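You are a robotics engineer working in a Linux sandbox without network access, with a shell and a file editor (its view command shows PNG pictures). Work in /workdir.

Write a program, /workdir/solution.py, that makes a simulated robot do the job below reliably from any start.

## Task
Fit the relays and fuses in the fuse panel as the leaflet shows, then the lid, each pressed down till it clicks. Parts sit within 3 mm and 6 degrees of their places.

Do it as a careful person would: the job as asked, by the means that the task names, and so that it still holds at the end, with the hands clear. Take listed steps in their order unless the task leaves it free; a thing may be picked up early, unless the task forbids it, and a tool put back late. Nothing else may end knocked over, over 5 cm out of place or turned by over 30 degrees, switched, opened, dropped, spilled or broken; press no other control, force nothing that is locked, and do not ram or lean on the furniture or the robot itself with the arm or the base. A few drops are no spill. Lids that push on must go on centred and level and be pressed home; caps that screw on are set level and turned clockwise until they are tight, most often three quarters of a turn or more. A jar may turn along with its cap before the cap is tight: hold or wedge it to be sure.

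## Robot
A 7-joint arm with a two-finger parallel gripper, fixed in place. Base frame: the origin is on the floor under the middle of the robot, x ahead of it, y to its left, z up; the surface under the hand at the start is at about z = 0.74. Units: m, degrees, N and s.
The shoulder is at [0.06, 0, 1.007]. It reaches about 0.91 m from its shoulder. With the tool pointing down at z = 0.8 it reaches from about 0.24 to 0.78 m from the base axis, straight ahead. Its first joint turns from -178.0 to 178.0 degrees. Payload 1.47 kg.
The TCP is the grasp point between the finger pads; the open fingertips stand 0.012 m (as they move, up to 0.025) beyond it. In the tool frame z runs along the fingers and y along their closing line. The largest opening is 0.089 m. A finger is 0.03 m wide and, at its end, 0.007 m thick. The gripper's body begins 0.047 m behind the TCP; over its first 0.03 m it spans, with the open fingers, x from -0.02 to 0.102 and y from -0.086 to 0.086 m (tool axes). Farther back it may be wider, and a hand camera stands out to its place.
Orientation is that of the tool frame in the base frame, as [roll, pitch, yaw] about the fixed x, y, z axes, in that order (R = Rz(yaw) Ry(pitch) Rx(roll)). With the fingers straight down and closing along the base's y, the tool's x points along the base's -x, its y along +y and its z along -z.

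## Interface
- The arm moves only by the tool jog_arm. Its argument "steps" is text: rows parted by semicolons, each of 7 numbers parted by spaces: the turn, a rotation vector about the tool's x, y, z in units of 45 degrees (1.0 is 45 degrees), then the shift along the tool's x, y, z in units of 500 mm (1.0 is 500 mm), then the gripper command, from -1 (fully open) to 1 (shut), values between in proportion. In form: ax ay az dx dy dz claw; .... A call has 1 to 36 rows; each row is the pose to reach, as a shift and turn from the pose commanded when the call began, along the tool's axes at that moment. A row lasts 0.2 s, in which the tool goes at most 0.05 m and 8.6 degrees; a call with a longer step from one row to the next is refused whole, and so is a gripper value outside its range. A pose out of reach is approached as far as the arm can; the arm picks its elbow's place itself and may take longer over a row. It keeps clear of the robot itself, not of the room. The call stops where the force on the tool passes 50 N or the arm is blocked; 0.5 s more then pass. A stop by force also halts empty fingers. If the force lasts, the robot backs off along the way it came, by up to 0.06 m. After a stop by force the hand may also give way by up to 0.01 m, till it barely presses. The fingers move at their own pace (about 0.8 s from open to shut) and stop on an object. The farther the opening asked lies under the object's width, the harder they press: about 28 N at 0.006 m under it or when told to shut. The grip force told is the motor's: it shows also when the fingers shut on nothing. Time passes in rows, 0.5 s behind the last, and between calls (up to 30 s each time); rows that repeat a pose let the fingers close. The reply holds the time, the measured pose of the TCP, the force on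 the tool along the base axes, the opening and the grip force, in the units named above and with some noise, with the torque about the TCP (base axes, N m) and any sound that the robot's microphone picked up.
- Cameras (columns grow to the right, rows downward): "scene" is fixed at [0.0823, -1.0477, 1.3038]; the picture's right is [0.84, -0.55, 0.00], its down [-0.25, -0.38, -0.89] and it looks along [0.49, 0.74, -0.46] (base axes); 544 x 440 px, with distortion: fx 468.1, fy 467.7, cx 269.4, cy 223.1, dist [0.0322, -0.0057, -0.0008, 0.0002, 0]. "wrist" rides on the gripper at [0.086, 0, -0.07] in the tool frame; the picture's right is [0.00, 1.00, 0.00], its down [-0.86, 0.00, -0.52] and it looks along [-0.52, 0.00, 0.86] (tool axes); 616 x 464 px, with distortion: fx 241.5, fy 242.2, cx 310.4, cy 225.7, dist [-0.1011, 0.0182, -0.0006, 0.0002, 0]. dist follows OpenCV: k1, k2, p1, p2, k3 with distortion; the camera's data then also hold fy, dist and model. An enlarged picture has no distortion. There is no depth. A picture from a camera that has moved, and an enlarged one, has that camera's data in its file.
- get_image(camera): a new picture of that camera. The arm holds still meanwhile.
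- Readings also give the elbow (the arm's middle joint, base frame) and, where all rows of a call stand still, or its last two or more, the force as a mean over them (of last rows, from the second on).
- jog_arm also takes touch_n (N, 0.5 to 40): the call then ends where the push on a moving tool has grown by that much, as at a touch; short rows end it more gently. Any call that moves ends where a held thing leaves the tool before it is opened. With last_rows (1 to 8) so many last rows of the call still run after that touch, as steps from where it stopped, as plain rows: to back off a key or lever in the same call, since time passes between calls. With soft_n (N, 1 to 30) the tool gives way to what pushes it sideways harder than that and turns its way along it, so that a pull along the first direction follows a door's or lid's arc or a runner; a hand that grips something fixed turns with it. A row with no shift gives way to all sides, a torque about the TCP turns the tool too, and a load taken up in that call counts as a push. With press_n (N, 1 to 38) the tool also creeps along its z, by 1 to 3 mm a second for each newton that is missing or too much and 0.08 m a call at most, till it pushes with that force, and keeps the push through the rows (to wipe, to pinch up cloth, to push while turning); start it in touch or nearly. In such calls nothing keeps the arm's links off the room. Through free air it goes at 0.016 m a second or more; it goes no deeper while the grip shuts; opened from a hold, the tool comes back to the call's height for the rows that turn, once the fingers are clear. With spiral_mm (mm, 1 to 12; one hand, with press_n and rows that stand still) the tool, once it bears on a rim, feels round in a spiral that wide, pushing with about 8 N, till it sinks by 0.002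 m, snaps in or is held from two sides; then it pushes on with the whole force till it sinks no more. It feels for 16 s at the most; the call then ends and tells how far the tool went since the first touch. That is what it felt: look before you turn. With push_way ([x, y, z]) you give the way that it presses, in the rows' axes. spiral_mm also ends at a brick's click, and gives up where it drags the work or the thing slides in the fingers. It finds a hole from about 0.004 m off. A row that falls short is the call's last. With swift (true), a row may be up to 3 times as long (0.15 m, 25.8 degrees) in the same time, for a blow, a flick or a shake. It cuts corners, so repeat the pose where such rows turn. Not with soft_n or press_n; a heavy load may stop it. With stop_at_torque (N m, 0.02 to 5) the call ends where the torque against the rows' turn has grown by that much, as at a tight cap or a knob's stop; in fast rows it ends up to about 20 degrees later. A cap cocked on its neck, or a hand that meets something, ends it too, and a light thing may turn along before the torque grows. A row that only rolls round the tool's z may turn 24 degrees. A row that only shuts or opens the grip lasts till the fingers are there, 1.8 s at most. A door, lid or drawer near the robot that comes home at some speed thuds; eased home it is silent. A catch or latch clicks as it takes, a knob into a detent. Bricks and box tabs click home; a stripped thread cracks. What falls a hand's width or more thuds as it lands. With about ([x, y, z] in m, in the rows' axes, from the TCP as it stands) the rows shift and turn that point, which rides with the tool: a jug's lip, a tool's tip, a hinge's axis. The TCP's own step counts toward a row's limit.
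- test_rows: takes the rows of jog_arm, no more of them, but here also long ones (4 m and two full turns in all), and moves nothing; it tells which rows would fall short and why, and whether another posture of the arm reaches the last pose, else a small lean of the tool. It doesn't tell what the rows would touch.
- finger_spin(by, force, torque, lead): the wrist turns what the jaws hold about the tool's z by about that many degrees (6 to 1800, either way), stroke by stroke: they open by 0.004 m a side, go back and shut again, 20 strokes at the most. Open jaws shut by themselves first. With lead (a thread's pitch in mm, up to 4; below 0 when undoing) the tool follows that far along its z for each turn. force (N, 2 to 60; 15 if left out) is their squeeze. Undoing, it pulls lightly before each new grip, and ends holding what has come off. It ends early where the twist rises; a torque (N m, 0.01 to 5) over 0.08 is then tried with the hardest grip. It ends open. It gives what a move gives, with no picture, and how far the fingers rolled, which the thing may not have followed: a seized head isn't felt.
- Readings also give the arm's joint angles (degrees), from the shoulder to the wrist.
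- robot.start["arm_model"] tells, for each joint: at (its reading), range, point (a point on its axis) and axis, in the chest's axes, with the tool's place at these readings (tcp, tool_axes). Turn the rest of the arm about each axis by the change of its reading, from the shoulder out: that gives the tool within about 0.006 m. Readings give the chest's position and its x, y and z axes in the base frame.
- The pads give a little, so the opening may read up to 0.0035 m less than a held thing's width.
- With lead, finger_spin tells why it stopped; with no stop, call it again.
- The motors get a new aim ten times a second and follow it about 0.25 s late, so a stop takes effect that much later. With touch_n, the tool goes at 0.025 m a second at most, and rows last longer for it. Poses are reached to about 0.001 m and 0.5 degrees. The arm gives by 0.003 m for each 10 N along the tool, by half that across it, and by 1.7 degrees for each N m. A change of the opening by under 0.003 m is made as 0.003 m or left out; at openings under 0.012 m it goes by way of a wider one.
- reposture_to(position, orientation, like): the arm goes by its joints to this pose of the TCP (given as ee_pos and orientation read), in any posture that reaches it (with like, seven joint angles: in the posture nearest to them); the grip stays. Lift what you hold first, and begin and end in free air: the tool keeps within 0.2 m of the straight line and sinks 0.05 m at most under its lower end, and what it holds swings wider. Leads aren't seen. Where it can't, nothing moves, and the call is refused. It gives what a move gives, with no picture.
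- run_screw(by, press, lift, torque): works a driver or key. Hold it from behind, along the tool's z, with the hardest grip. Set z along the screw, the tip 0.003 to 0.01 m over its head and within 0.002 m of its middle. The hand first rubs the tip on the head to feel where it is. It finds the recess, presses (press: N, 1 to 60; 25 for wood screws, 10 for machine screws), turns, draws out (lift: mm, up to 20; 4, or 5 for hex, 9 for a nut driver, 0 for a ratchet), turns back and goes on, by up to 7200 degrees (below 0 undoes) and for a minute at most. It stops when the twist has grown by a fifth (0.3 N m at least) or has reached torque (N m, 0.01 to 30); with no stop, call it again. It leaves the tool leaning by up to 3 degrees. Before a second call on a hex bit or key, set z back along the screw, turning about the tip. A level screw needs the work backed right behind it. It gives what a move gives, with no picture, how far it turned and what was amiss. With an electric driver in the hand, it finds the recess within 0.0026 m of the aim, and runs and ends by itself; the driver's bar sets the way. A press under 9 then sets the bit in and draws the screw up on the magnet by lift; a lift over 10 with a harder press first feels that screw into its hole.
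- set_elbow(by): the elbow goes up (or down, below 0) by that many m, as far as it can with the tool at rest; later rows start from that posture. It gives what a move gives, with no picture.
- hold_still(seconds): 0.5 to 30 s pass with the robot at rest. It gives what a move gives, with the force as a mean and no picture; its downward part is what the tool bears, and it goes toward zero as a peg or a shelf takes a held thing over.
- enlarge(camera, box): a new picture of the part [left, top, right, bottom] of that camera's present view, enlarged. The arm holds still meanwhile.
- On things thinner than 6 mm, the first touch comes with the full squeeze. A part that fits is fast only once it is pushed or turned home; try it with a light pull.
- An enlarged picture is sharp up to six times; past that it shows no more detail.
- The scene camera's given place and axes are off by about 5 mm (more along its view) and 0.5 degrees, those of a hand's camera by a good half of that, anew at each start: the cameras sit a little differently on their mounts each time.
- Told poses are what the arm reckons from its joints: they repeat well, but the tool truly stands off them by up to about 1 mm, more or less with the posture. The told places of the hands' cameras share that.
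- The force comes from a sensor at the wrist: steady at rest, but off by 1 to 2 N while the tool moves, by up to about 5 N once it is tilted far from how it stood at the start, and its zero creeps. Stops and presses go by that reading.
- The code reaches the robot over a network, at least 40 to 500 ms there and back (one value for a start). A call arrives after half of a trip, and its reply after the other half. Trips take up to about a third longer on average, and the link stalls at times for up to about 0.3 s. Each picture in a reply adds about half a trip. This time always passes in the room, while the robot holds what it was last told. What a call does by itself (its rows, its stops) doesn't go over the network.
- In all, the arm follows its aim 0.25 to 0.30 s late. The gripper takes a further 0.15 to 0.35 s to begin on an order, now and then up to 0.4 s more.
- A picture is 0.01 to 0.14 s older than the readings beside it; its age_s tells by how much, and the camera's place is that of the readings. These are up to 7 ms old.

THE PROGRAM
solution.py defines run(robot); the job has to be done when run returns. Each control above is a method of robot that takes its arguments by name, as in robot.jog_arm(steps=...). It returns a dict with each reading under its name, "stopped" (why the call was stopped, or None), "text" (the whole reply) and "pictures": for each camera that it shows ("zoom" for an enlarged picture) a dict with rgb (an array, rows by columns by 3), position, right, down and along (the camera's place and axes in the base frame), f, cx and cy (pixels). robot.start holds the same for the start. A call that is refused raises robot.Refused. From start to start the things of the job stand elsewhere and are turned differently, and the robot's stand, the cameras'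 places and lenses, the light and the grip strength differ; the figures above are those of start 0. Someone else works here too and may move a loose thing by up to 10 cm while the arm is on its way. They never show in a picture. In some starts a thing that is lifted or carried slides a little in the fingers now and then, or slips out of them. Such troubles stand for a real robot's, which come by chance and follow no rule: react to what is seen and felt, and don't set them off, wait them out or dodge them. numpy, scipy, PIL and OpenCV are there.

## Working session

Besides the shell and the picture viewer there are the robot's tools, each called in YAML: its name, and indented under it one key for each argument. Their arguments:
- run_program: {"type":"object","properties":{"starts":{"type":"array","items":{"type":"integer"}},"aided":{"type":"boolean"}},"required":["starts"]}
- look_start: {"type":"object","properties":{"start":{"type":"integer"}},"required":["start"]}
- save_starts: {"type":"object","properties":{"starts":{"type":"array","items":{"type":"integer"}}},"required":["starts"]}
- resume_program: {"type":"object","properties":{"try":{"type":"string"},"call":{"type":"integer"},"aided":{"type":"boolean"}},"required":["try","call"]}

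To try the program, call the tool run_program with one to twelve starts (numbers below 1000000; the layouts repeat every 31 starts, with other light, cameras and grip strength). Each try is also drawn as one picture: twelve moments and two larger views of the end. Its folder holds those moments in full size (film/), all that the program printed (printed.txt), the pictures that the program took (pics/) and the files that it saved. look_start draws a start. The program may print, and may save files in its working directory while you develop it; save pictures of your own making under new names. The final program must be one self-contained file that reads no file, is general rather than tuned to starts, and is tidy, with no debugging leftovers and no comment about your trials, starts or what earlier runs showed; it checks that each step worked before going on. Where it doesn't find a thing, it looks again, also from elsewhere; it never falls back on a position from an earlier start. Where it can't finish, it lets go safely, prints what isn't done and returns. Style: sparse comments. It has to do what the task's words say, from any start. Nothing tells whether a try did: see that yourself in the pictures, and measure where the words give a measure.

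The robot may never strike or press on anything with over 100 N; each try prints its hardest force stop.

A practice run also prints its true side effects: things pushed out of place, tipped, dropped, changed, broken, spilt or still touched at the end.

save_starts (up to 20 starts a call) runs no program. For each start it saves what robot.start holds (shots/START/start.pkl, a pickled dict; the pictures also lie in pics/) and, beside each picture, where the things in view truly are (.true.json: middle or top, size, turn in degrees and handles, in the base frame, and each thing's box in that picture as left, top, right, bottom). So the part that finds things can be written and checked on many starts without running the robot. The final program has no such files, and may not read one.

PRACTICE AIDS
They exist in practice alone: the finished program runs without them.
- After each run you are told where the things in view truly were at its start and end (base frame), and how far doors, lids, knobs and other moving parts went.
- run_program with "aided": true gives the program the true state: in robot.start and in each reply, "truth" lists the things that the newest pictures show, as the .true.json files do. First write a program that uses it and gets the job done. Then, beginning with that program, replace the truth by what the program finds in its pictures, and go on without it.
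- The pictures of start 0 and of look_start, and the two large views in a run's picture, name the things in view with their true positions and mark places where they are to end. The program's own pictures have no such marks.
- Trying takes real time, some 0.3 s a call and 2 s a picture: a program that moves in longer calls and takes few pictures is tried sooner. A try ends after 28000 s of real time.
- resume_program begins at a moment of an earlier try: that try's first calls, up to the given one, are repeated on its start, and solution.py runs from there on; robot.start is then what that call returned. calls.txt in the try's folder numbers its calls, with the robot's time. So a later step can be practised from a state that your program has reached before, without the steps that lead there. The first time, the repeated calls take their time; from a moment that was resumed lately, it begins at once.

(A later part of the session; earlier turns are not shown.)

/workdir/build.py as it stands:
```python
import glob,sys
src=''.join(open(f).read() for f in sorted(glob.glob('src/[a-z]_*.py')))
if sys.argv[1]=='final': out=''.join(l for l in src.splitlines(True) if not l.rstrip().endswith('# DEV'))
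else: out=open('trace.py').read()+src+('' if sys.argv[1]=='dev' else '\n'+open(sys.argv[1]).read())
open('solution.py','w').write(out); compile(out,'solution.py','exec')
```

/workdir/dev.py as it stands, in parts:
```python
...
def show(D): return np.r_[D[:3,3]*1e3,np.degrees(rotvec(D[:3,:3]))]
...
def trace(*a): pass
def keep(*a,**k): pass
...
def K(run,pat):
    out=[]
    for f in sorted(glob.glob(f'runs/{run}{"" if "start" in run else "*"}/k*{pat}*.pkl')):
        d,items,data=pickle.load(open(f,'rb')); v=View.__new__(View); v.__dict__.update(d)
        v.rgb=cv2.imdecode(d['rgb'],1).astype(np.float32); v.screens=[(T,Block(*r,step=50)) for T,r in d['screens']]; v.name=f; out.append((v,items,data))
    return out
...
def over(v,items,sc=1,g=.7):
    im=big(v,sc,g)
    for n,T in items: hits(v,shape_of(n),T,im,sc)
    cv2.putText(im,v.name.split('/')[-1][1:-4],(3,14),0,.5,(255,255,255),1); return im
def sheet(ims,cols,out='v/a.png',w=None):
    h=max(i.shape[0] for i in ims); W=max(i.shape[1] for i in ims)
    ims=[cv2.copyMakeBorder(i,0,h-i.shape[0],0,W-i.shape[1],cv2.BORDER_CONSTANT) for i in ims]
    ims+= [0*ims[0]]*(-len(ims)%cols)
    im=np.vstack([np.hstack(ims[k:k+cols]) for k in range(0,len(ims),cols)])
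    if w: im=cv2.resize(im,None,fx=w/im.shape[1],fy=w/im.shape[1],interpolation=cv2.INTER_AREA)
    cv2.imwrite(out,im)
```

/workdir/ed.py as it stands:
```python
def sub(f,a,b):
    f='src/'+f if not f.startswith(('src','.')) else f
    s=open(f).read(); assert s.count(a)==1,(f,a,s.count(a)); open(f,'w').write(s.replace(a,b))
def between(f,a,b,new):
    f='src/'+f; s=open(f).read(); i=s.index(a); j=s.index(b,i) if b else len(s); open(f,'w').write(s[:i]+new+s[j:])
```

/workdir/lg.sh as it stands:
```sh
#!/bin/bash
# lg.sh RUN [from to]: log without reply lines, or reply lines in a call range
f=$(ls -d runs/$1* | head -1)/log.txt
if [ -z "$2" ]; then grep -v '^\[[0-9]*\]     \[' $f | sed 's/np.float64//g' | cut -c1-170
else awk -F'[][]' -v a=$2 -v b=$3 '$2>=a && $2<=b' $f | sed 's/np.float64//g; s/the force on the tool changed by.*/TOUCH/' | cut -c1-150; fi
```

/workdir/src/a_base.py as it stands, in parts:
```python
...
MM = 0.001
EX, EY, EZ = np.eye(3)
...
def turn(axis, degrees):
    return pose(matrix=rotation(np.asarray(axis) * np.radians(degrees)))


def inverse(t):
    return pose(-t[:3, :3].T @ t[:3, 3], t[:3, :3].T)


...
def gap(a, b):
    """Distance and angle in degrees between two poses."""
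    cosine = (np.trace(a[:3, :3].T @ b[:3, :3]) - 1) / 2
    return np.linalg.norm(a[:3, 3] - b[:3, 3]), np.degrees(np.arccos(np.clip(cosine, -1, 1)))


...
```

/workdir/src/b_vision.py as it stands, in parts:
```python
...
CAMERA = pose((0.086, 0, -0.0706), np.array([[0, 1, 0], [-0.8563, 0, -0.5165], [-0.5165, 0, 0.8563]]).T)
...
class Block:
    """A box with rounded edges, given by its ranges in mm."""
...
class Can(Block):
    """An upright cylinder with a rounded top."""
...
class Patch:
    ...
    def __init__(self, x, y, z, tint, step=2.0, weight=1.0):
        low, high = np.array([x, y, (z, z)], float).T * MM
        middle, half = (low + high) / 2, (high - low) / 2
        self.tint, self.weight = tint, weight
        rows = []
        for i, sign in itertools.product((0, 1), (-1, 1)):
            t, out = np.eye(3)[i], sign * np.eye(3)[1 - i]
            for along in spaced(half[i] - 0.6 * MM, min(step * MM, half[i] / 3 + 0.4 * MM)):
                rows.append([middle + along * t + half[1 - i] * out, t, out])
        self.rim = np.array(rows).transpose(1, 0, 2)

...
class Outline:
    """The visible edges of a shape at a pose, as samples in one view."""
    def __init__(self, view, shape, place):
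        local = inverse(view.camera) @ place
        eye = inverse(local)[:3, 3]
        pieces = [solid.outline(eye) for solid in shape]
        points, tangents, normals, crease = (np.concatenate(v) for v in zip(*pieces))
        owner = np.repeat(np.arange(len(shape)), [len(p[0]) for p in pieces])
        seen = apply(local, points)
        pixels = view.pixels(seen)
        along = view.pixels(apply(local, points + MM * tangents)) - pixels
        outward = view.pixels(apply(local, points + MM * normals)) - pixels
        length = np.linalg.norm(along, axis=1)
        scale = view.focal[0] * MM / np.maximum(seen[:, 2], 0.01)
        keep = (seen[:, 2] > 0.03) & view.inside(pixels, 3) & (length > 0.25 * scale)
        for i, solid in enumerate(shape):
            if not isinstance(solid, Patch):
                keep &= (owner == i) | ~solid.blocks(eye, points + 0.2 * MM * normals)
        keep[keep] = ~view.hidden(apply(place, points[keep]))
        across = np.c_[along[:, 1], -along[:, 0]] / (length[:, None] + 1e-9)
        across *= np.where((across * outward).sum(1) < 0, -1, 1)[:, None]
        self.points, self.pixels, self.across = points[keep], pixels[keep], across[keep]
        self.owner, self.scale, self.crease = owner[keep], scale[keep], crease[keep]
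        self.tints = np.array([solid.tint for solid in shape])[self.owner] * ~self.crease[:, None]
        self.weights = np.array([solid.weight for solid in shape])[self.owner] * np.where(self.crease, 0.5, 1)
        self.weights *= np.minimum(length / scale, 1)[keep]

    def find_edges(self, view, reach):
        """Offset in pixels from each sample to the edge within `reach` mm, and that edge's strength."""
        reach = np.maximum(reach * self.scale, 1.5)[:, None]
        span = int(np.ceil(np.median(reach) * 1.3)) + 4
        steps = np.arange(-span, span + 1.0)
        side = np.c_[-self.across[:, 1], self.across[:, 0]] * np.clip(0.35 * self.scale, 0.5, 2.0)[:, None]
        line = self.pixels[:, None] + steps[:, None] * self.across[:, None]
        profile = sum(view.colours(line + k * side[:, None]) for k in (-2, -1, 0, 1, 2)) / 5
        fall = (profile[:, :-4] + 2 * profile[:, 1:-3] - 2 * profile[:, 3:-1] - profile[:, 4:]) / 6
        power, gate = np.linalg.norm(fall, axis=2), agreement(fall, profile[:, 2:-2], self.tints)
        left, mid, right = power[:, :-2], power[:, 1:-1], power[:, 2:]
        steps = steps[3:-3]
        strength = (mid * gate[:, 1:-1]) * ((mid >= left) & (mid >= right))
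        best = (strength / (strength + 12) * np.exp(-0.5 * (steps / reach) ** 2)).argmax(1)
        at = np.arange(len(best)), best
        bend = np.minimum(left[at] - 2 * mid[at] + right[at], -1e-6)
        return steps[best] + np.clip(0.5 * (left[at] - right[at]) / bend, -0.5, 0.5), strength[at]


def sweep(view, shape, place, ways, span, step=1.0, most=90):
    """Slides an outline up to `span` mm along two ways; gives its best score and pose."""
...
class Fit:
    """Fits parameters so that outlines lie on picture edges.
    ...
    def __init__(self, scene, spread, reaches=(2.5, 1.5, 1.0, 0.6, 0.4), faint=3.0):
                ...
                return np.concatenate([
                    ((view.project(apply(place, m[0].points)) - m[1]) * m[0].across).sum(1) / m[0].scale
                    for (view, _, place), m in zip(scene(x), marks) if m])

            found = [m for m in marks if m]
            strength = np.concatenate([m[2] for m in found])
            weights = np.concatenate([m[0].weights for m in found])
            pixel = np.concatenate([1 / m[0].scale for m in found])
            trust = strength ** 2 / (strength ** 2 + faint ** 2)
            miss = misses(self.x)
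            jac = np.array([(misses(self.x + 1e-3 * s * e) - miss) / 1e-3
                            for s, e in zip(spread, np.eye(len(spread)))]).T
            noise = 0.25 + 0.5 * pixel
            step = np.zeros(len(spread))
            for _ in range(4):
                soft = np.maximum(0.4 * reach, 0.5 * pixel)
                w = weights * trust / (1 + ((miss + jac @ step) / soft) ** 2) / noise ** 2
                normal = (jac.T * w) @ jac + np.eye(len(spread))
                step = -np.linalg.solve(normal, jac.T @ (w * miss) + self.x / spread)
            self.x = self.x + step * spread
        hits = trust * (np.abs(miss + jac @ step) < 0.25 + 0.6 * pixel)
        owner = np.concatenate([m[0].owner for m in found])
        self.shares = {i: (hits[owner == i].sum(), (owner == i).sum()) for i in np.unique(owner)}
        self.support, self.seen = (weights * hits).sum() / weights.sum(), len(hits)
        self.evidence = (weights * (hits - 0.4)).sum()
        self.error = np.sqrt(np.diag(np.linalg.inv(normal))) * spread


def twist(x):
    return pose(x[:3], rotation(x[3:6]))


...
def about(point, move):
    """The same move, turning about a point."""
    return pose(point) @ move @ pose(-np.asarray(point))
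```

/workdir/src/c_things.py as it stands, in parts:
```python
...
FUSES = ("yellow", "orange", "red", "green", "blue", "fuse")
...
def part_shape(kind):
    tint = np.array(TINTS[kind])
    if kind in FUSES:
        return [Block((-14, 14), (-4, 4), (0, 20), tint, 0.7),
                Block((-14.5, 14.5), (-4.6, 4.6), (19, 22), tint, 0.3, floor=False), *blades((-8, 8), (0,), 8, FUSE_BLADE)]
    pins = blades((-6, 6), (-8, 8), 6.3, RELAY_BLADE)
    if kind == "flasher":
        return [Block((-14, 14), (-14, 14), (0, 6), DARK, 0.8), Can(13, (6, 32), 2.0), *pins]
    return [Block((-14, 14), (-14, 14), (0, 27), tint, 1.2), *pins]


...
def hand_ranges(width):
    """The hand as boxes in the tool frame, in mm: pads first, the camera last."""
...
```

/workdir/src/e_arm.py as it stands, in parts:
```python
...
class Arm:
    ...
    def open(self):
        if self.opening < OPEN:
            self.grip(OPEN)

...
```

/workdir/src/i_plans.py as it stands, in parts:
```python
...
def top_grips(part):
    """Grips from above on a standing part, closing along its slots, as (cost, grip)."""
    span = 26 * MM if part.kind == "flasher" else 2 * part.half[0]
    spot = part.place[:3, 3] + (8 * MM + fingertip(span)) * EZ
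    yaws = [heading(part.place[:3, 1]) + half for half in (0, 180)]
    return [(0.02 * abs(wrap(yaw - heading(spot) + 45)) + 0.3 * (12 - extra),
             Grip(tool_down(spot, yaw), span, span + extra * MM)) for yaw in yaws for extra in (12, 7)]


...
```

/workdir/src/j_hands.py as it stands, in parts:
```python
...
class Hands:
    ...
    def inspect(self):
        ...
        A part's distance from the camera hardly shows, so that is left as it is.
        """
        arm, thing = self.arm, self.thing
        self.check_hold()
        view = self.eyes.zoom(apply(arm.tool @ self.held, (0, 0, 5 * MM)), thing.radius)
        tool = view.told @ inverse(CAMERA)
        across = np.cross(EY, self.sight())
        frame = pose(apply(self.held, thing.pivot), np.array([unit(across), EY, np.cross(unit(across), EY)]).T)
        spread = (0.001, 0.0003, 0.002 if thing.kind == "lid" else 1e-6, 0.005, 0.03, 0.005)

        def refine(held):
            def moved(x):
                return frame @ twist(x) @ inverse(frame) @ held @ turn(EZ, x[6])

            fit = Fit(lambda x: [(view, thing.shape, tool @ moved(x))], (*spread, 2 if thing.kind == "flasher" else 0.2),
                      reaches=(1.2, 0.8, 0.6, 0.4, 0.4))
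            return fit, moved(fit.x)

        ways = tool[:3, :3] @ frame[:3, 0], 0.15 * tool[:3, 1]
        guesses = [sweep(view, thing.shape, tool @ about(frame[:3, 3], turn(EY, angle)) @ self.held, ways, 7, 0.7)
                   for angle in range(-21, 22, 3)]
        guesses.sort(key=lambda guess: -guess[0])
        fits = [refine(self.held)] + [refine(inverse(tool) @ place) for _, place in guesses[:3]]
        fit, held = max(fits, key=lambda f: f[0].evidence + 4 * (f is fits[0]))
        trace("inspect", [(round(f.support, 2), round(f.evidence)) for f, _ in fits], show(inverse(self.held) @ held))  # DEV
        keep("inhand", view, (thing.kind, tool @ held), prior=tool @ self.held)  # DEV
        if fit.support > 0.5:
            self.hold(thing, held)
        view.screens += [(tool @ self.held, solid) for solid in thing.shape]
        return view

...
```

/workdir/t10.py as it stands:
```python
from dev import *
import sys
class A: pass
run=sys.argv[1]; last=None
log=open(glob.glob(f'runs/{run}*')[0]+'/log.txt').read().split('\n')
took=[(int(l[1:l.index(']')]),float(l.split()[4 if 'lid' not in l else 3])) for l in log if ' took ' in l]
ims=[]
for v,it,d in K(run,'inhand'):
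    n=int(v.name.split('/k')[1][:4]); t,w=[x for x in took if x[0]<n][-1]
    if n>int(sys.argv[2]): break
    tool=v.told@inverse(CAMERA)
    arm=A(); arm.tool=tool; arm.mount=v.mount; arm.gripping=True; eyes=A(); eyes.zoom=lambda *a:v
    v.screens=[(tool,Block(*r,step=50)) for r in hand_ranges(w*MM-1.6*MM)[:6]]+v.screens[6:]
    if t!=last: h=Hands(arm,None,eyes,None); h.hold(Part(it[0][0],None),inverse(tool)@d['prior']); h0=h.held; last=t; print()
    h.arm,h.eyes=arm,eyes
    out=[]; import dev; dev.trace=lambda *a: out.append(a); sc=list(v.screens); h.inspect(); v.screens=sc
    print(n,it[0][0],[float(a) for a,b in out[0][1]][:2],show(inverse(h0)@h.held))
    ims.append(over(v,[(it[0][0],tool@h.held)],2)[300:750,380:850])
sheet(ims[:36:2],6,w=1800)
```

View /workdir/v/a.png

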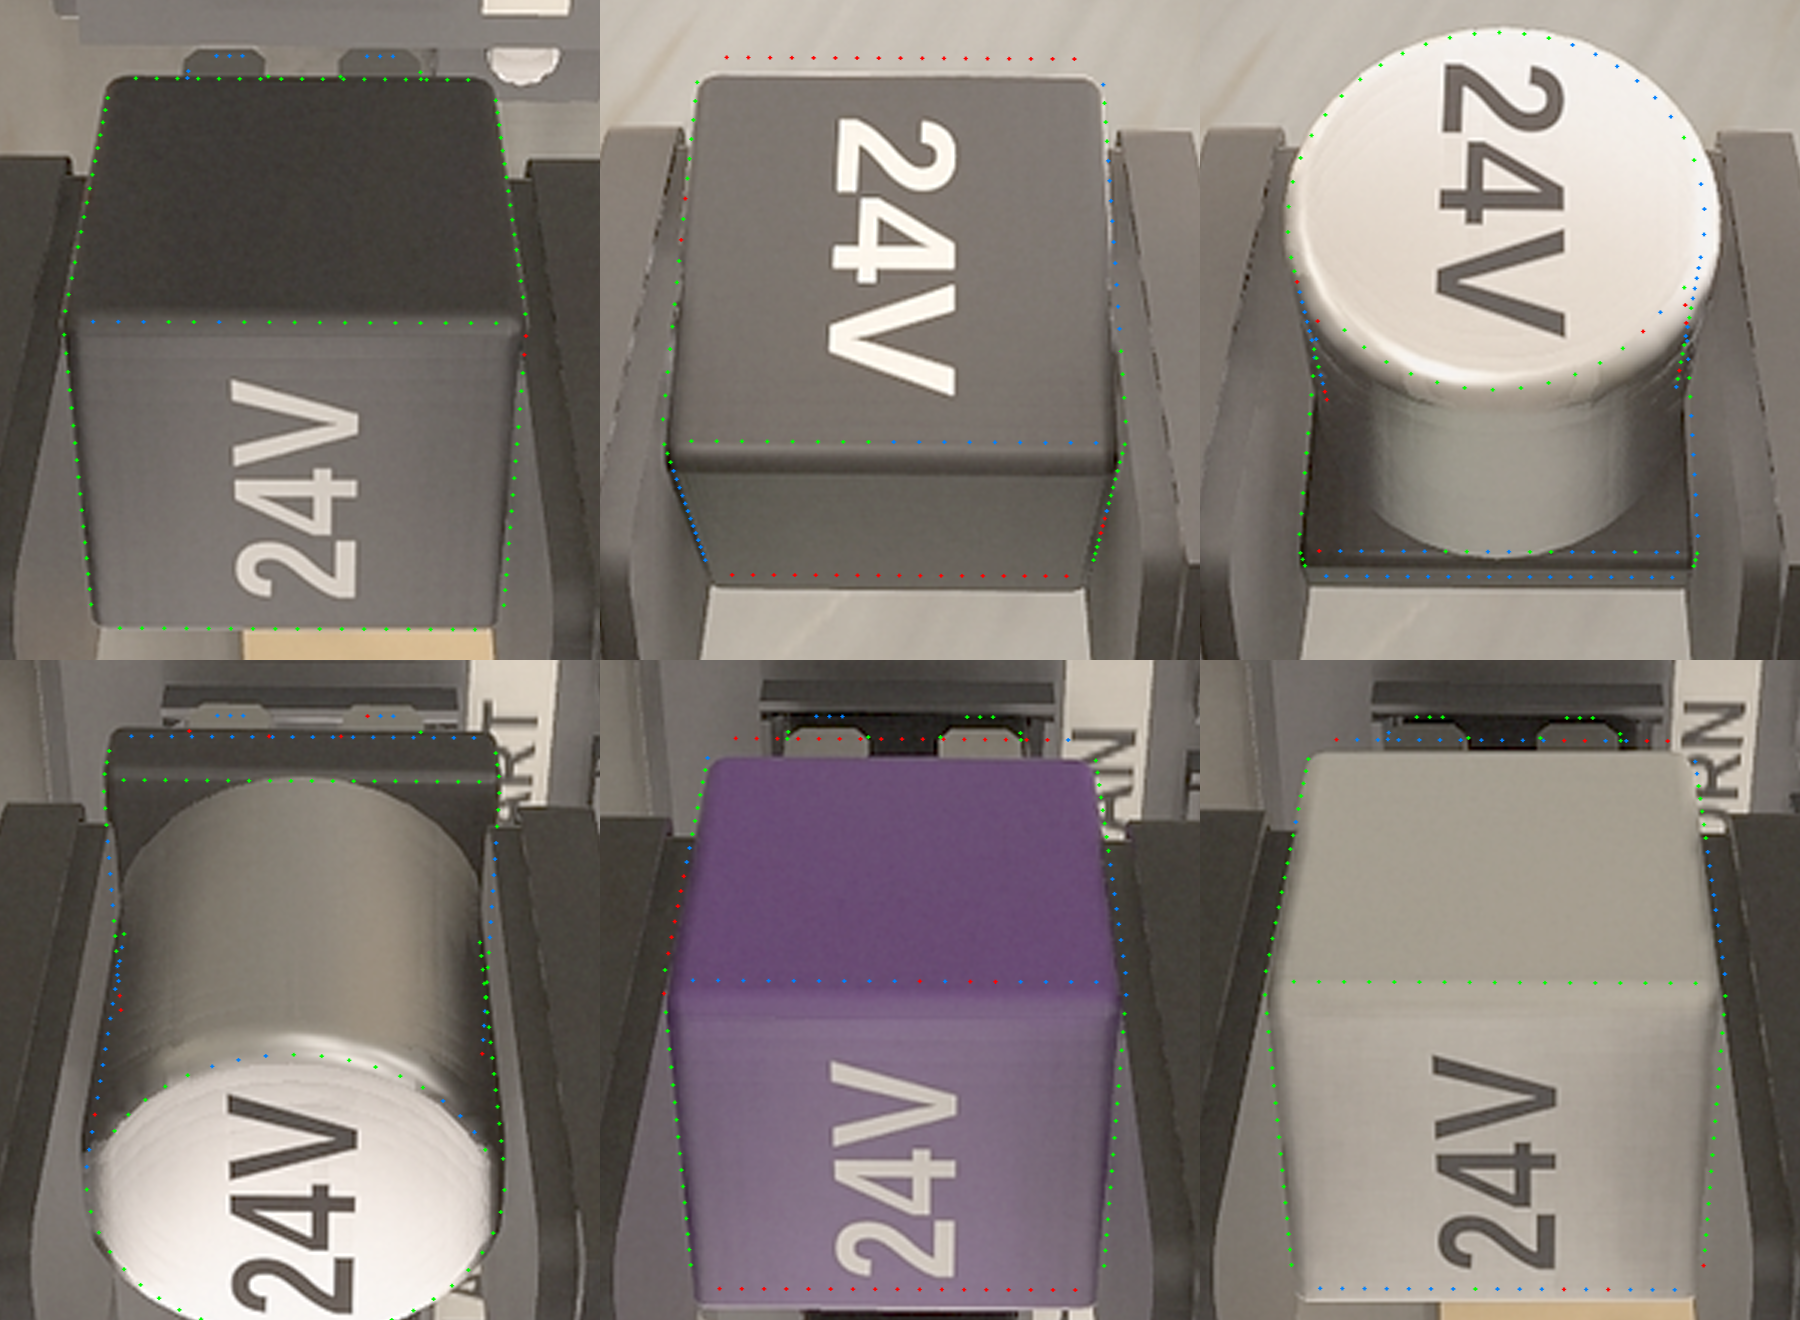

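```bash
cd /workdir && python3 - <<'E'
from ed import *
sub('b_vision.py','''        self.weights = np.array(''','''        self.blur = np.array([solid.radius / MM for solid in shape])[self.owner] * self.crease
        self.weights = np.array(''')
sub('b_vision.py','self.tint, self.weight = tint, weight','self.tint, self.radius, self.weight = tint, 0.0, weight')
sub('b_vision.py','reach = np.maximum(reach * self.scale, 1.5)','reach = np.maximum((reach + 0.5 * self.blur) * self.scale, 1.5)')
sub('b_vision.py','''            trust = strength''','''            blur = np.concatenate([m[0].blur for m in found])
            trust = strength''')
sub('b_vision.py','noise = 0.25 + 0.5 * pixel','noise = 0.25 + 0.5 * pixel + blur')
sub('b_vision.py','soft = np.maximum(0.4 * reach, 0.5 * pixel)','soft = np.maximum(0.4 * reach, 0.5 * pixel) + blur')
sub('b_vision.py','< 0.25 + 0.6 * pixel)','< 0.25 + 0.6 * pixel + 0.7 * blur)')
E
cat > t11.py <<'E'
from dev import *
import sys
log=open('runs/016_start0/log.txt').read().split('\n')
took=[(int(l[1:l.index(']')]),float(l.split()[4])) for l in log if ' took ' in l]
V_=[]
for pat in ('inhand','recheck','examine'):
  for v,it,d in K('016',pat):
    n=int(v.name.split('/k')[1][:4])
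    if n>360 or not it or it[0][0] in FUSES: continue
    if pat=='inhand':
        w=[x for x in took if x[0]<n][-1][1]; tool=v.told@inverse(CAMERA); v.screens=[(tool,Block(*r,step=50)) for r in hand_ranges(w*MM-1.6*MM)[:6]]
    V_.append((v,*it[0],pat))
def score(shape,vs):
    s=0
    for v,k,T,pat in vs:
        f=Fit(lambda x:[(v,shape,T@twist(x))],(.002,.002,.002,.05,.05,.05),(1.2,.8,.5,.4)); o=Outline(v,shape,T@twist(f.x)); off,st=o.find_edges(v,.6)
        m=~o.crease&(st>3); s+=(np.exp(-.5*(off/o.scale/.15)**2)*m).sum()/max((~o.crease).sum(),1)
    return s/len(vs)
def bl(L,r,y,w): return [Block((x-w/2,x+w/2),(s*y-.5,s*y+.5),(-L,0),radius=r,trim=1.3,step=1.) for x in(-6,6) for s in(-1,1)]
def search(p,make,vs,steps):
    best=score(make(**p),vs)
    for _ in range(2):
        for k,d in steps.items():
            for sg in (1,-1):
                while True:
                    q=dict(p); q[k]=round(q[k]+sg*d,2); s=score(make(**q),vs)
                    if s>best+.002 and q[k]>=0: best,p=s,q
                    else: break
        print(round(best,3),p)
if sys.argv[1]=='r':
    search(dict(a=14,h=27,r=1.2,L=11,br=.3,y=8,w=6.3),lambda a,h,r,L,br,y,w:[Block((-a,a),(-a,a),(0,h),radius=r)]+bl(L,br,y,w),[x for x in V_ if x[1]!='flasher'][::2],dict(L=.25,r=.25,h=.25,br=.15,y=.15,a=.1,w=.15))
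else:
    search(dict(R=13,h=32,r=2,b=6,rb=.8,L=11),lambda R,h,r,b,rb,L:[Block((-14,14),(-14,14),(0,b),radius=rb),Can(R,(b,h),r)]+bl(L,.2,8,6.3),[x for x in V_ if x[1]=='flasher'],dict(R=.2,r=.4,h=.3,b=.5,rb=.25,L=.25))
E
(python3 t11.py r > /tmp/r.txt &  python3 t11.py f > /tmp/f.txt; wait); cat /tmp/r.txt /tmp/f.txt
```

```text
0.904 {'a': 14, 'h': 27.25, 'r': 1.45, 'L': 11, 'br': 0.45, 'y': 8, 'w': 6.45}
0.904 {'a': 14, 'h': 27.25, 'r': 1.45, 'L': 11, 'br': 0.45, 'y': 8, 'w': 6.45}
0.798 {'R': 13.6, 'h': 32, 'r': 2, 'b': 6, 'rb': 0.8, 'L': 11}
0.798 {'R': 13.6, 'h': 32, 'r': 2, 'b': 6, 'rb': 0.8, 'L': 11}
```

```bash
cd /workdir && python3 - <<'E'
from ed import *
sub('c_things.py','Can(13, (6, 32), 2.0)','Can(13.5, (6, 32), 2.0)')
sub('c_things.py','(0, 27), tint, 1.2)','(0, 27.2), tint, 1.6)')
sub('i_plans.py','span = 26 * MM if','span = 27 * MM if')
E
python3 t10.py 016 360 | tr '\n' '~' | sed 's/~~/\n/g; s/~/ | /g' | sed 's/  */ /g'
```

```text
 | 81 black [0.99, 0.99] [ 0.09 1.24 -0.5 0.21 0.04 0.07] | 83 black [0.91, 0.89] [ 0.14 1.23 -0.51 0.05 0.02 0.01]
97 black [0.98, 0.96] [-0.12 0.37 -0.14 0.8 0.04 0.03] | 99 black [0.94, 0.94] [-0.15 0.48 -0.15 1.21 0.06 0.04] | 101 black [0.95, 0.95] [-0.19 0.7 -0.09 2.44 0.06 0.04] | 110 black [0.92, 0.95] [-0.17 0.57 -0.1 1.84 0.07 0.05]
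139 black [0.96, 0.98] [ 0.12 1. -0.44 -0.44 0.01 -0.03] | 141 black [0.93, 0.94] [ 0.15 1.02 -0.45 -0.43 0.01 -0.09]
155 black [0.9, 0.87] [-0.05 0.31 -0.06 0.98 -0. -0.03] | 157 black [0.94, 0.5] [-0.1 0.39 -0.08 1.18 0. -0.05] | 159 black [0.92, 0.91] [-0.1 0.37 -0.08 1.13 -0.02 -0.08]
209 flasher [0.97, 0.96] [-0.23 0.96 -0.13 2.21 -0.08 -0.07] | 211 flasher [0.76, 0.91] [-0.18 -0.64 0.04 -2.15 -0.15 -0.16] | 213 flasher [0.9, 0.9] [-0.21 -0.66 0.03 -2.3 -0.18 -0.19] | 215 flasher [0.91, 0.95] [-0.21 -0.65 0.03 -2.26 -0.21 -0.19]
230 flasher [0.91, 0.9] [-0.05 0.77 -0.18 1.91 -0.01 -0.49] | 232 flasher [0.95, 0.95] [-0.01 1.26 -0.09 3.92 -0.01 -0.73] | 234 flasher [0.83, 0.91] [-0.04 1.57 -0.01 5.28 0.01 -0.78]
267 purple [0.94, 0.92] [ 0.06 1.18 -0.57 -1.03 -0.02 -0.1 ] | 269 purple [0.87, 0.85] [ 0.09 1.14 -0.58 -1.23 -0.02 -0.14]
283 purple [0.76, 0.8] [-0.06 -0.81 0.65 0.09 -0.01 -0.02] | 285 purple [0.85, 0.85] [-0.06 -0.76 0.68 0.46 -0.01 -0.04] | 293 purple [0.79, 0.8] [-0.1 -1.02 0.64 -0.86 -0.03 -0.08]
324 white [1.0, 1.0] [ 0.11 0.63 -0.23 0.26 0.01 0.01] | 326 white [0.92, 0.92] [ 0.14 0.66 -0.23 0.35 -0.01 -0.02]
340 white [0.93, 0.82] [-0.12 -0.45 0.51 0.84 0.08 0.1 ] | 342 white [0.89, 0.83] [-0.15 -0.11 0.56 2.46 0.11 0.15] | 
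```

```bash
cd /workdir && python3 - <<'E'
from ed import *
sub('c_things.py','Can(13.5, (6, 32), 2.0)','Can(13.5, (6, 32.3), 2.0)')
sub('c_things.py','(0, 27.2), tint, 1.6)','(0, 27.3), tint, 1.6)')
between('j_hands.py','        spread = (0.001, 0.0003','        keep("inhand"','''        depth, spin = (0.002, 0.2) if thing.kind == "lid" else (1e-6, 2 if thing.kind == "flasher" else 0.2)

        def guess(angle):
            held = about(frame[:3, 3], turn(EY, angle)) @ self.held
            score, place = sweep(view, thing.shape, tool @ held, (tool[:3, :3] @ frame[:3, 0], 0.15 * tool[:3, 1]), 7, 0.7)
            return score, inverse(tool) @ place

        def refine(held, tilt):
            def moved(x):
                return frame @ twist(x) @ inverse(frame) @ held @ turn(EZ, x[6])

            fit = Fit(lambda x: [(view, thing.shape, tool @ moved(x))], (0.001, 0.0003, depth, 0.005, tilt, 0.005, spin),
                      reaches=(1.2, 0.8, 0.6, 0.4, 0.4))
            return fit, moved(fit.x)

        fits = [refine(held, 10 * depth) for held in (self.held, guess(0)[1])]
        for _, held in sorted(map(guess, range(-24, 25, 3)), key=lambda found: -found[0])[:3]:
            fit, held = refine(held, 0.04)
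            if gap(held, self.held)[1] > 3.5:
                fits.append((fit, held))
        fit, held = max(fits, key=lambda found: found[0].evidence + 3 * (found is fits[0]))
        trace("inspect", [(round(f.support, 2), round(f.evidence)) for f, _ in fits], show(inverse(self.held) @ held))  # DEV
''')
E
python3 t10.py 016 400 | tr '\n' '~' | sed 's/~~/\n/g; s/~/ | /g' | sed 's/  */ /g'; python3 build.py dev
```

```text
 | 81 black [0.99, 0.99] [ 0.08 1.23 -0.51 0. 0.04 0.07] | 83 black [0.91, 0.91] [ 0.14 1.25 -0.52 0. 0.02 0.02]
97 black [0.98, 0.98] [-0.09 0.23 -0.18 0. 0.02 -0. ] | 99 black [0.94, 0.94] [-0.14 0.27 -0.22 0. 0.04 0.03] | 101 black [0.95, 0.95] [-0.2 0.21 -0.17 0. 0.04 0.01] | 110 black [0.94, 0.94] [-0.18 0.25 -0.2 0. 0.05 0.03]
139 black [0.98, 0.93] [ 0.1 1.11 -0.45 -0. 0.01 -0.02] | 141 black [0.91, 0.91] [ 0.13 1.13 -0.46 -0. 0.02 -0.04]
155 black [0.91, 0.91] [-0.02 0.16 -0.12 0. 0. -0. ] | 157 black [0.95, 0.95] [-0.08 0.2 -0.16 0. 0. -0.02] | 159 black [0.85, 0.85] [-0.11 1.03 0.01 4.22 -0.06 -0.07]
209 flasher [0.75, 0.81] [-0.3 0.71 -0.29 0. -0.04 -0.13] | 211 flasher [0.77, 0.75] [-0.25 0.36 -0.15 0. -0.08 -2.3 ] | 213 flasher [0.82, 0.82] [-0.24 0.36 -0.15 0. -0.12 -3.49] | 215 flasher [0.83, 0.83] [-0.24 0.35 -0.14 0.01 -0.16 -4.07]
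230 flasher [0.87, 0.89] [-0.05 0.42 -0.33 0. -0.01 -0.33] | 232 flasher [0.91, 0.91] [-0.08 0.42 -0.33 0. -0.02 -0.67] | 234 flasher [0.86, 0.88] [-0.09 0.4 -0.32 0. -0.03 -0.69]
267 purple [0.95, 0.95] [ 0.03 1.36 -0.55 -0. 0. -0.03] | 269 purple [0.87, 0.87] [ 0.06 1.51 -0.61 0. -0. -0.07]
283 purple [0.77, 0.78] [-0.06 -0.79 0.62 0. -0.01 -0.02] | 285 purple [0.84, 0.85] [-0.06 -0.8 0.63 0. -0.01 -0.04] | 293 purple [0.79, 0.77] [-0.56 -1.62 0.57 -3.98 0.04 -0.09]
324 white [1.0, 1.0] [ 0.1 0.6 -0.24 0. 0.01 0.01] | 326 white [0.92, 0.92] [ 0.13 0.62 -0.25 0. -0.01 -0.02]
340 white [0.93, 0.91] [-0.28 0.23 0.6 4.11 0.02 0.05] | 342 white [0.82, 0.83] [-0.25 -0.62 0.46 -0.05 0.07 0.13]
371 yellow [0.96, 0.99] [ 0.04 1.39 -0.64 -0. -0.02 -0.01] | 373 yellow [0.93, 0.93] [ 0.04 1.44 -0.66 -0. -0.02 -0.04]
390 yellow [0.94, 0.94] [-0.17 0.1 -0.08 0. 0.07 0.01] | 392 yellow [0.89, 0.9] [-0.19 -0.01 0. -0. 0.08 0.04] | 
```

run_program:
  starts: [0]

```text
start 0: the program ran to its end; ended at 2058 s after 1189 calls; force stops 0; side effects: none; picture: runs/017_start0/film.png
truly, at the start (base frame, m): blue sixty amp fuse middle [0.715, -0.103, 0.744], turned -80.0 degrees; yellow twenty amp fuse middle [0.501, -0.2, 0.744], turned -100.0 degrees; orange forty amp fuse middle [0.739, 0.018, 0.744], turned -123.0 degrees; green thirty amp fuse middle [0.7, 0.084, 0.744], turned -114.0 degrees; yellow twenty amp fuse middle [0.469, 0.1, 0.744], turned 17.0 degrees; red fifty amp fuse middle [0.734, 0.307, 0.744], turned 115.0 degrees; green thirty amp fuse middle [0.391, 0.213, 0.744], turned -75.0 degrees; yellow twenty amp fuse middle [0.422, -0.079, 0.744], turned -36.0 degrees; orange forty amp fuse middle [0.73, -0.039, 0.744], turned -11.0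 degrees; black relay middle [0.441, -0.176, 0.754], turned -94.0 degrees; white relay middle [0.424, -0.305, 0.754], turned -81.0 degrees; black relay middle [0.412, -0.567, 0.754], turned -133.0 degrees; purple relay middle [0.366, -0.405, 0.754], turned -31.0 degrees; flasher relay middle [0.564, -0.617, 0.754], turned -115.0 degrees; panel lid middle [0.708, -0.523, 0.777], turned -114.0 degrees
truly, at the end (base frame, m): blue sixty amp fuse middle [0.581, -0.012, 0.779], turned -90.0 degrees; yellow twenty amp fuse middle [0.581, -0.1, 0.779], turned -90.0 degrees; orange forty amp fuse middle [0.581, -0.188, 0.779], turned -90.0 degrees; green thirty amp fuse middle [0.581, -0.144, 0.779], turned -90.0 degrees; yellow twenty amp fuse middle [0.582, -0.166, 0.78], turned -90.0 degrees; red fifty amp fuse middle [0.581, -0.122, 0.779], turned -90.0 degrees; green thirty amp fuse middle [0.581, -0.078, 0.779], turned -90.0 degrees; yellow twenty amp fuse middle [0.581, -0.034, 0.779], turned -90.0 degrees; orange forty amp fuse middle [0.581, -0.056, 0.78], turned -90.0 degrees; black relay middle [0.632, -0.1, 0.782], turned -90.0 degrees; white relay middle [0.632, -0.059, 0.783], turned -90.0 degrees; black relay middle [0.632, -0.018, 0.783], turned -90.0 degrees; purple relay middle [0.632, -0.141, 0.782], turned -90.0 degrees; flasher relay middle [0.632, -0.182, 0.785], turned -90.0 degrees; panel lid middle [0.605, -0.1, 0.797], turned -90.0 degrees; leaflet middle [0.911, -0.076, 0.873], turned -83.0 degrees
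trouble: yellow the yellow fuse was not gripped
trouble: orange something is in the way
```

View /workdir/runs/017_start0/film.png

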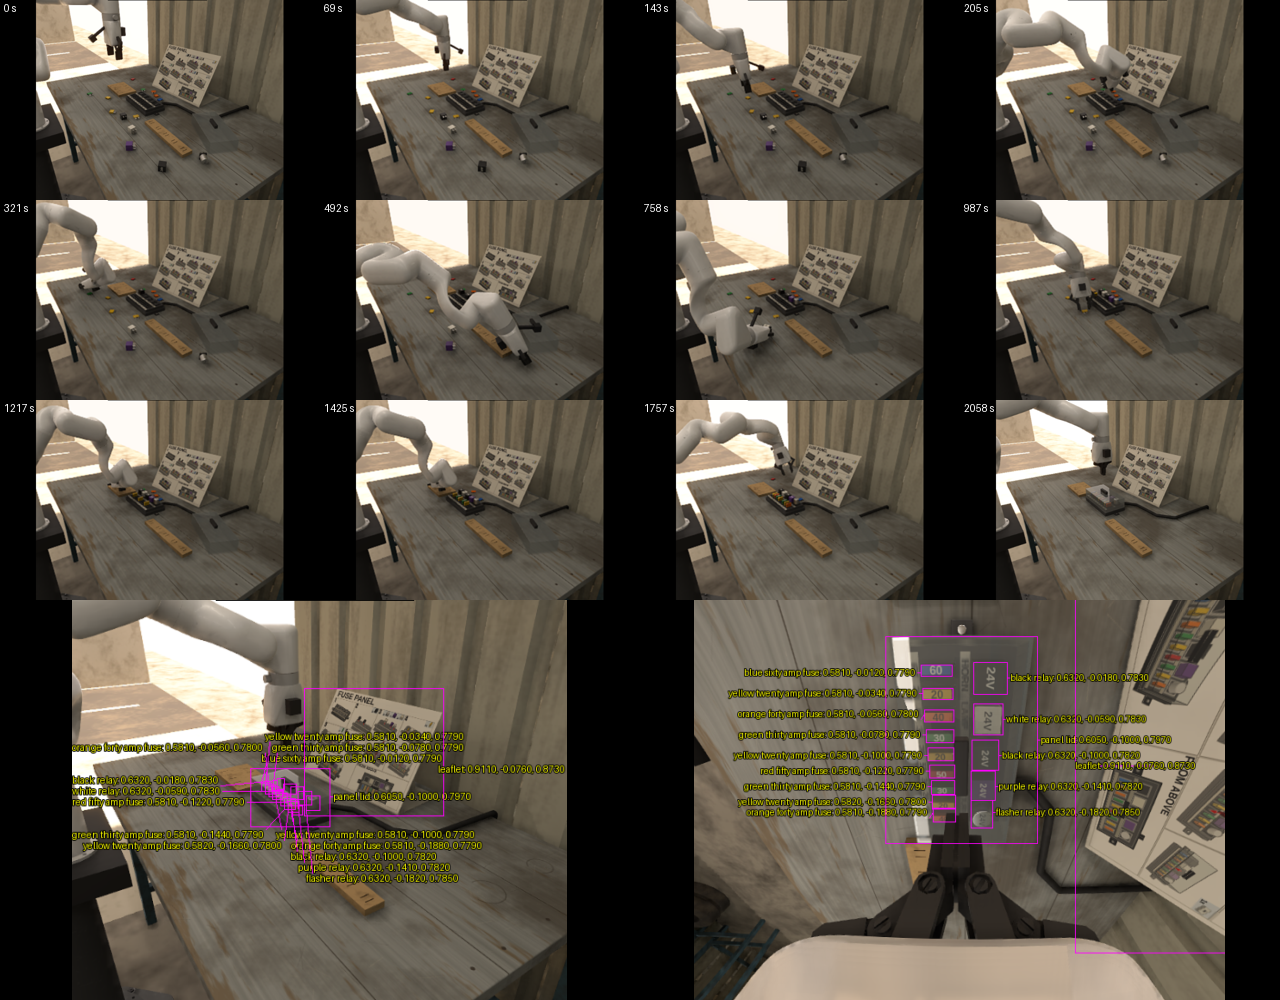

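```bash
cd /workdir && cp -r src old/src_017; ./lg.sh 017 | grep -B7 -A3 'TROUBLE' | grep -v travel | cut -c1-150; ./lg.sh 017 | grep 'touch\|pushed\|seat \|pressed' | grep -v PLAN | awk '/touch/{n++} / seat /{print $0, "touches", n; n=0}'; ./lg.sh 017 | tail -22 | cut -c1-140
```

```text
[546] pushed True [-0.62  0.32 -0.14  0.15  0.35 -0.04] [ 0.58 -0.02 14.34]
[549] seat yellow fuse True -0.244
[549] PLAN yellow stand [ 496.96 -206.43  744.91   10.99  121.98  121.92] grip [ 496.76 -184.98  769.15  125.33  104.73  -25.5 ] 0.029 0.043
[552] recheck yellow fuse 0.974 62.1 [-0.75  0.16 -1.11  0.06  0.21 -0.01] (('yellow', np.True_), array([48.22,  0.59,  1.55,  1.01], dtype=float32))
[555] floor 0.0634
[557] took yellow fuse 20.7 0 [-0.65  0.26 -0.29 -0.28  0.06  0.25]
[559] TROUBLE the yellow fuse was not gripped
[562] examine [ 499.41 -196.83  745.04] None [(-8, 'black', (0.28), 1), (-8, 'black', (0.28), 1), (-9, 'black', (0.27), 1)] [36.94  0.01  0.99  0.99]
--
[855] inspect [((0.84), 33), ((0.85), 33), ((0.77), 37)] [ 0.39  3.09  2.35 25.7  -0.02 -0.  ]
[855] drift [ 0.15 -0.18  0.23  0.    0.    0.  ] 0.988 186
[855] aim [ 0.99  2.84 71.74 25.75 -0.02  0.02]
[857] inspect [((0.56), 11), ((0.53), 9), ((0.67), 18), ((0.66), 17)] [  0.32  -3.78  -0.8  -24.94  -0.03   0.05]
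[857] drift [0.5  0.   0.53 0.   0.   0.13] 0.98 142
[857] aim [ -0.3   -3.83  14.79 -24.99   0.06  -0.08]
[859] TROUBLE something is in the way
[867] examine [426.19 250.15 764.22] None [(2, 'white', (0.42), -1), (-8, 'white', (0.34), -1), (-9, 'white', (0.37), 0)] [36.8   0.07  1.24  1.16]
[142] seat black relay True -0.586 touches 3
[294] seat black relay True -1.29 touches 9
[372] seat flasher relay True -1.3 touches 1
[437] seat purple relay True -1.29 touches 1
[485] seat white relay True 0.322 touches 1
[549] seat yellow fuse True -0.244 touches 4
[638] seat yellow fuse True 0.0734 touches 3
[705] seat yellow fuse True 0.917 touches 2
[752] seat green fuse True 0.141 touches 2
[803] seat green fuse True -0.457 touches 2
[936] seat orange fuse True 1.09 touches 3
[1023] seat orange fuse True -0.0301 touches 4
[1090] seat red fuse True -0.0101 touches 2
[1155] seat blue fuse True -0.966 touches 2
[1188] seat lid True -0.617 touches 1
[1137] inspect [((0.84), 32), ((0.79), 30), ((0.57), 14)] [-0.   -0.06  0.04 -0.    0.07  0.09]
[1137] drift [-0.09 -0.15  0.26  0.    0.    0.03] 0.967 136
[1137] aim [-1.06 -0.48 15.33 -0.04  0.13  0.24]
[1140] touch [0. 0.] [-0.07  0.79 11.53  0.06  0.13 -0.26]
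[1152] pushed True [-1.25 -0.07 -1.06 -0.04  1.13 -0.16] [ 0.42  1.37 20.54]
[1155] seat blue fuse True -0.966
[1155] PLAN lid seat [ 704.25 -525.75  738.88    0.      0.    155.69] grip [ 704.73 -525.96  825.09  164.32  -35.38   44.03] 0.06 0.08
[1156] travel 20 drift 1.51 [-42.1  72.3   4.1  30.8   6.2  48.3 -20.5]
[1157] recheck lid 0.897 67 [ 0.32 -0.66 -0.09  0.    0.    0.03] True
[1160] floor -0.944
[1162] took lid 59.8 27.8 [-0.71  0.19  0.74  0.09  0.1  -0.33]
[1165] travel 17 drift 22.4 [-33.7   5.2  23.4 132.1  14.   13.7 -23.1]
[1166] inspect [((0.95), 71), ((0.92), 68)] [-1.32 -0.16 -1.08 -0.07  0.73 -0.25]
[1166] aim [-2.93 -1.38 57.5  -0.33  0.83 -0.28]
[1168] inspect [((0.92), 67), ((0.92), 67)] [-0.38 -0.01  0.17  0.01  0.35 -0.01]
[1168] aim [-0.91 -0.52  2.96 -0.14  0.38 -0.29]
[1171] touch [0. 0.] [ -0.82   0.67 -15.44   0.38   0.38   0.12]
[1171] pushed False [ -0.82   0.67 -15.44   0.38   0.38   0.12] [ 0.8  -0.42  0.55]
[1175] travel 25 drift 19.1 [-27.6  22.5  19.1 105.2  -8.7  53.9 -94.1]
[1186] pressed on -0.617 [-3.2  -0.09 25.46]
[1188] seat lid True -0.617
[1189] END []
```

```bash
cd /workdir && ./lg.sh 017 | grep 'PLAN.*seat\|touch\|pushed\| aim \|drift \[' | awk '/PLAN/{print $2,$3; next} /drift/{d=$0; next} / aim /{a=$0; next} /touch/{t=$0; next} /pushed/{sub(/.* aim /,"",a); sub(/.*drift /,"",d); print t, "|", $3, "| aim", substr(a,1,20), "| dr", substr(d,1,19)}' | sed 's/  */ /g' | cut -c1-150 | head -70; python3 - <<'E'
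from dev import *
ims=[]
for v,it,d in K('017','inhand'):
    n=int(v.name.split('/k')[1][:4])
    if 850<n<860 or n in range(205,262): ims.append(over(v,it,2,.6)[150:750,300:930])
sheet(ims[-8:],4,w=1800)
E
```

```text
PLAN black
[103] touch [0. 0.] [-0.56 0.83 9.24 0.1 -0.17 -0.03] | False | aim [ 1.06 -0.55 14.04 | dr [-0.19 0.15 0.48 
[114] touch [0. 0.] [-0.5 -0.36 11.61 -0.08 -0.22 0.06] | False | aim [ 0.34 0.15 14.71 - | dr [-0.27 0.1 0.41 
[125] touch [0. 0.9] [-0.62 1.04 9.81 -0.32 0.24 -0.04] | True | aim [-0. 0.37 15.11 | dr [-0.16 0.13 0.59 
PLAN black
[176] touch [0. 0.] [-0.3 0.83 9.45 0.39 -0.07 -0.18] | False | aim [ 0.33 -1. 13.85 - | dr [0.39 0.02 0.6 0. 
[187] touch [0. 0.] [-0.16 0.02 12.03 -0.18 0.09 -0.32] | False | aim [ 0.98 0.6 12.9 | dr [0.59 0.29 1.12 0. 
[199] touch [0. 0.9] [ 0.13 0.79 9.33 0.12 -0.25 -0.36] | False | aim [ 0.53 0.8 14.33 | dr [0.51 0.35 0.58 0. 
[210] touch [ 0. -0.9] [ 0.44 -0.82 11.92 -0.02 0.05 -0.03] | False | aim [-0.46 -0.32 13.32 - | dr [0.55 0.21 0.86 0. 
[221] touch [1.4 0. ] [ 1.27 -0.04 9.08 0.21 -0.38 0.04] | False | aim [ 0.94 0.6 15.38 | dr [0.44 0.2 0.44 0. 
[232] touch [-1.4 0. ] [-1.64 0.08 11.49 0.33 -0.1 0.08] | False | aim [-0.79 -0. 13.83 - | dr [ 0.3 0.18 0.29 
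[242] touch [0. 1.8] [ 0.02 1.48 9.66 -0.24 0.07 0.11] | False | aim [-0.27 1.98 13.86 - | dr [0.38 0.2 0.63 0. 
[253] touch [ 0. -1.8] [-0.38 -1.27 11.83 0.3 -0.13 -0.01] | False | aim [-0.54 -2.49 14.69 - | dr [ 0.36 -0.05 0.27 
[265] touch [1.4 0.9] [ 1.9 0.42 9.81 -0.19 -0.33 0.42] | False | aim [ 0.72 0.72 14.71 | dr [0.37 0.18 0.57 0. 
PLAN flasher
[351] touch [0. 0.] [-0.22 -0.8 8.29 -0.21 -0.03 -0.09] | True | aim [ 0.08 -0.74 14.29 - | dr [1.01 0.05 0.59 0. 
PLAN purple
[408] touch [0. 0.] [ 0. -0.15 7.81 0.2 0.05 0. ] | False | aim [ 0.76 0.15 13.91 | dr [ 0.65 -0.03 0.37 
PLAN white
[472] touch [0. 0.] [-0.82 0.17 8.62 0.03 0.1 -0.22] | True | aim [ 0.74 0.78 14.12 | dr [-0.07 -0.04 0.51 
[502] touch [0. 0.] [-0.25 0.1 12.89 -0.13 -0.15 0.02] | False | aim [ 0.24 -0.72 14.71 | dr [0.94 0.38 1.08 0. 
[511] touch [0. 0.] [ 0.36 -0.58 12.31 -0.13 -0.18 0.11] | False | aim [-0.55 -0.19 15.11 - | dr [1.01 0.73 0.97 0. 
[519] touch [0. 0.9] [-0.8 1.64 0.16 0.17 0.21 0.16] | False | aim [-0.21 -1.28 14.99 - | dr [0.9 0.5 1.06 0. 
PLAN yellow
[537] touch [0. 0.] [-0.19 0. 9.56 -0.05 0.15 -0.04] | True | aim [ 0.56 0.21 14.76 - | dr [ 0.01 -0.13 0.19 
[599] touch [0. 0.] [ 0.13 0. 11.82 0.12 -0.39 0.09] | False | aim [-0.44 -1.04 15.17 | dr [ 0.72 0.62 0.97 
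[606] touch [0. 0.] [ 0.12 0.29 12.22 -0.08 0.28 0.04] | False | aim [ 0.29 0.06 15.24 | dr [ 0.59 0.36 0.82 
PLAN yellow
[627] touch [0. 0.] [-0.51 0.04 7.77 0.39 0.24 0.32] | True | aim [ 0.11 -1.03 15.67 - | dr [ 0.4 -0.07 0.14 
[673] touch [0. 0.] [-0.23 -0.25 11.18 -0.15 0.16 -0.03] | False | aim [ 0.89 -0.4 15.01 | dr [0.77 0.39 0.87 0. 
PLAN yellow
[694] touch [0. 0.] [-1.01 -0.07 8.92 -0.25 0.14 -0.25] | True | aim [ 0.96 0.08 15.61 | dr [0.8 0.07 0.02 0. 
[723] touch [0. 0.] [-0.14 0.24 1.75 -0.24 0.09 -0.14] | False | aim [ 0.65 -1.11 14.38 | dr [1.07 0.7 1.08 0. 
PLAN green
[742] touch [0. 0.] [-0.8 -0.15 7.24 -0.02 0.34 0.18] | True | aim [ 0.06 -0.34 14.84 - | dr [0.16 0.16 0.25 0. 
[771] touch [0. 0.] [-0.3 0.57 2.63 -0.1 0.07 0.35] | False | aim [ 1.02 -0.97 15.16 | dr [ 1.04 0.6 1.14 
PLAN green
[789] touch [0. 0.] [-0.51 -0.31 10.44 0.07 0.15 -0.03] | True | aim [ 0.59 0.1 15.94 | dr [ 0.67 -0.21 -0.07 
[841] touch [0. 0.] [ 0.21 0.04 2.39 0.03 0.02 -0.18] | False | aim [ 1.04 -1.36 14.59 | dr [0.68 0.78 1.21 0. 
PLAN orange
[906] touch [0. 0.] [0.12 0.12 1.92 0.16 0.2 0.02] | False | aim [-0.02 -0.9 15.15 - | dr [0.87 0.42 1.02 0. 
PLAN orange
[925] touch [0. 0.] [ 0.61 -0.12 9.19 -0.14 -0.41 -0.22] | True | aim [-0.19 0.45 15.69 | dr [ 0.05 -1.15 -0.18 
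[970] touch [0. 0.] [-0.05 -0.4 10.82 -0.15 -0.15 0.05] | False | aim [ 0.3 -0.5 15.82 - | dr [0.85 0.7 1.05 0. 
[978] touch [0. 0.] [ 0.47 -0.07 12.3 -0.05 -0.31 0.01] | False | aim [-0.53 -0.47 15.18 | dr [ 0.66 0.29 0.95 
[992] touch [0. 0.9] [-0.66 1.21 2.96 0.04 -0.05 0.01] | False | aim [ 0.69 1.53 15.46 | dr [ 0.69 0.58 0.84 
PLAN orange
[1010] touch [0. 0.] [-1.15 0.11 9.87 0.17 0.09 0. ] | True | aim [ 0.12 -0.88 15.07 | dr [0.69 0.12 0.03 0. 
[1061] touch [0. 0.] [-0.01 0.3 2.67 -0.44 -0.13 -0.23] | False | aim [ 0.11 -0.75 14.67 | dr [0.79 0.63 1.15 0. 
PLAN red
[1079] touch [0. 0.] [-0.95 0.02 7.49 0.1 0.23 0.23] | True | aim [-0.15 0.13 15.29 | dr [ 0.46 -0.17 0.24 
[1123] touch [0. 0.] [ 0.45 -0.03 2.05 0.12 -0.19 0.45] | False | aim [-0.62 -0.16 14.66 | dr [0.79 0.42 0.83 0. 
PLAN blue
[1140] touch [0. 0.] [-0.07 0.79 11.53 0.06 0.13 -0.26] | True | aim [-1.06 -0.48 15.33 - | dr [-0.09 -0.15 0.26 
PLAN lid
[1171] touch [0. 0.] [ -0.82 0.67 -15.44 0.38 0.38 0.12] | False | aim [-0.91 -0.52 2.96 - | dr [-0.09 -0.15 0.26 
```

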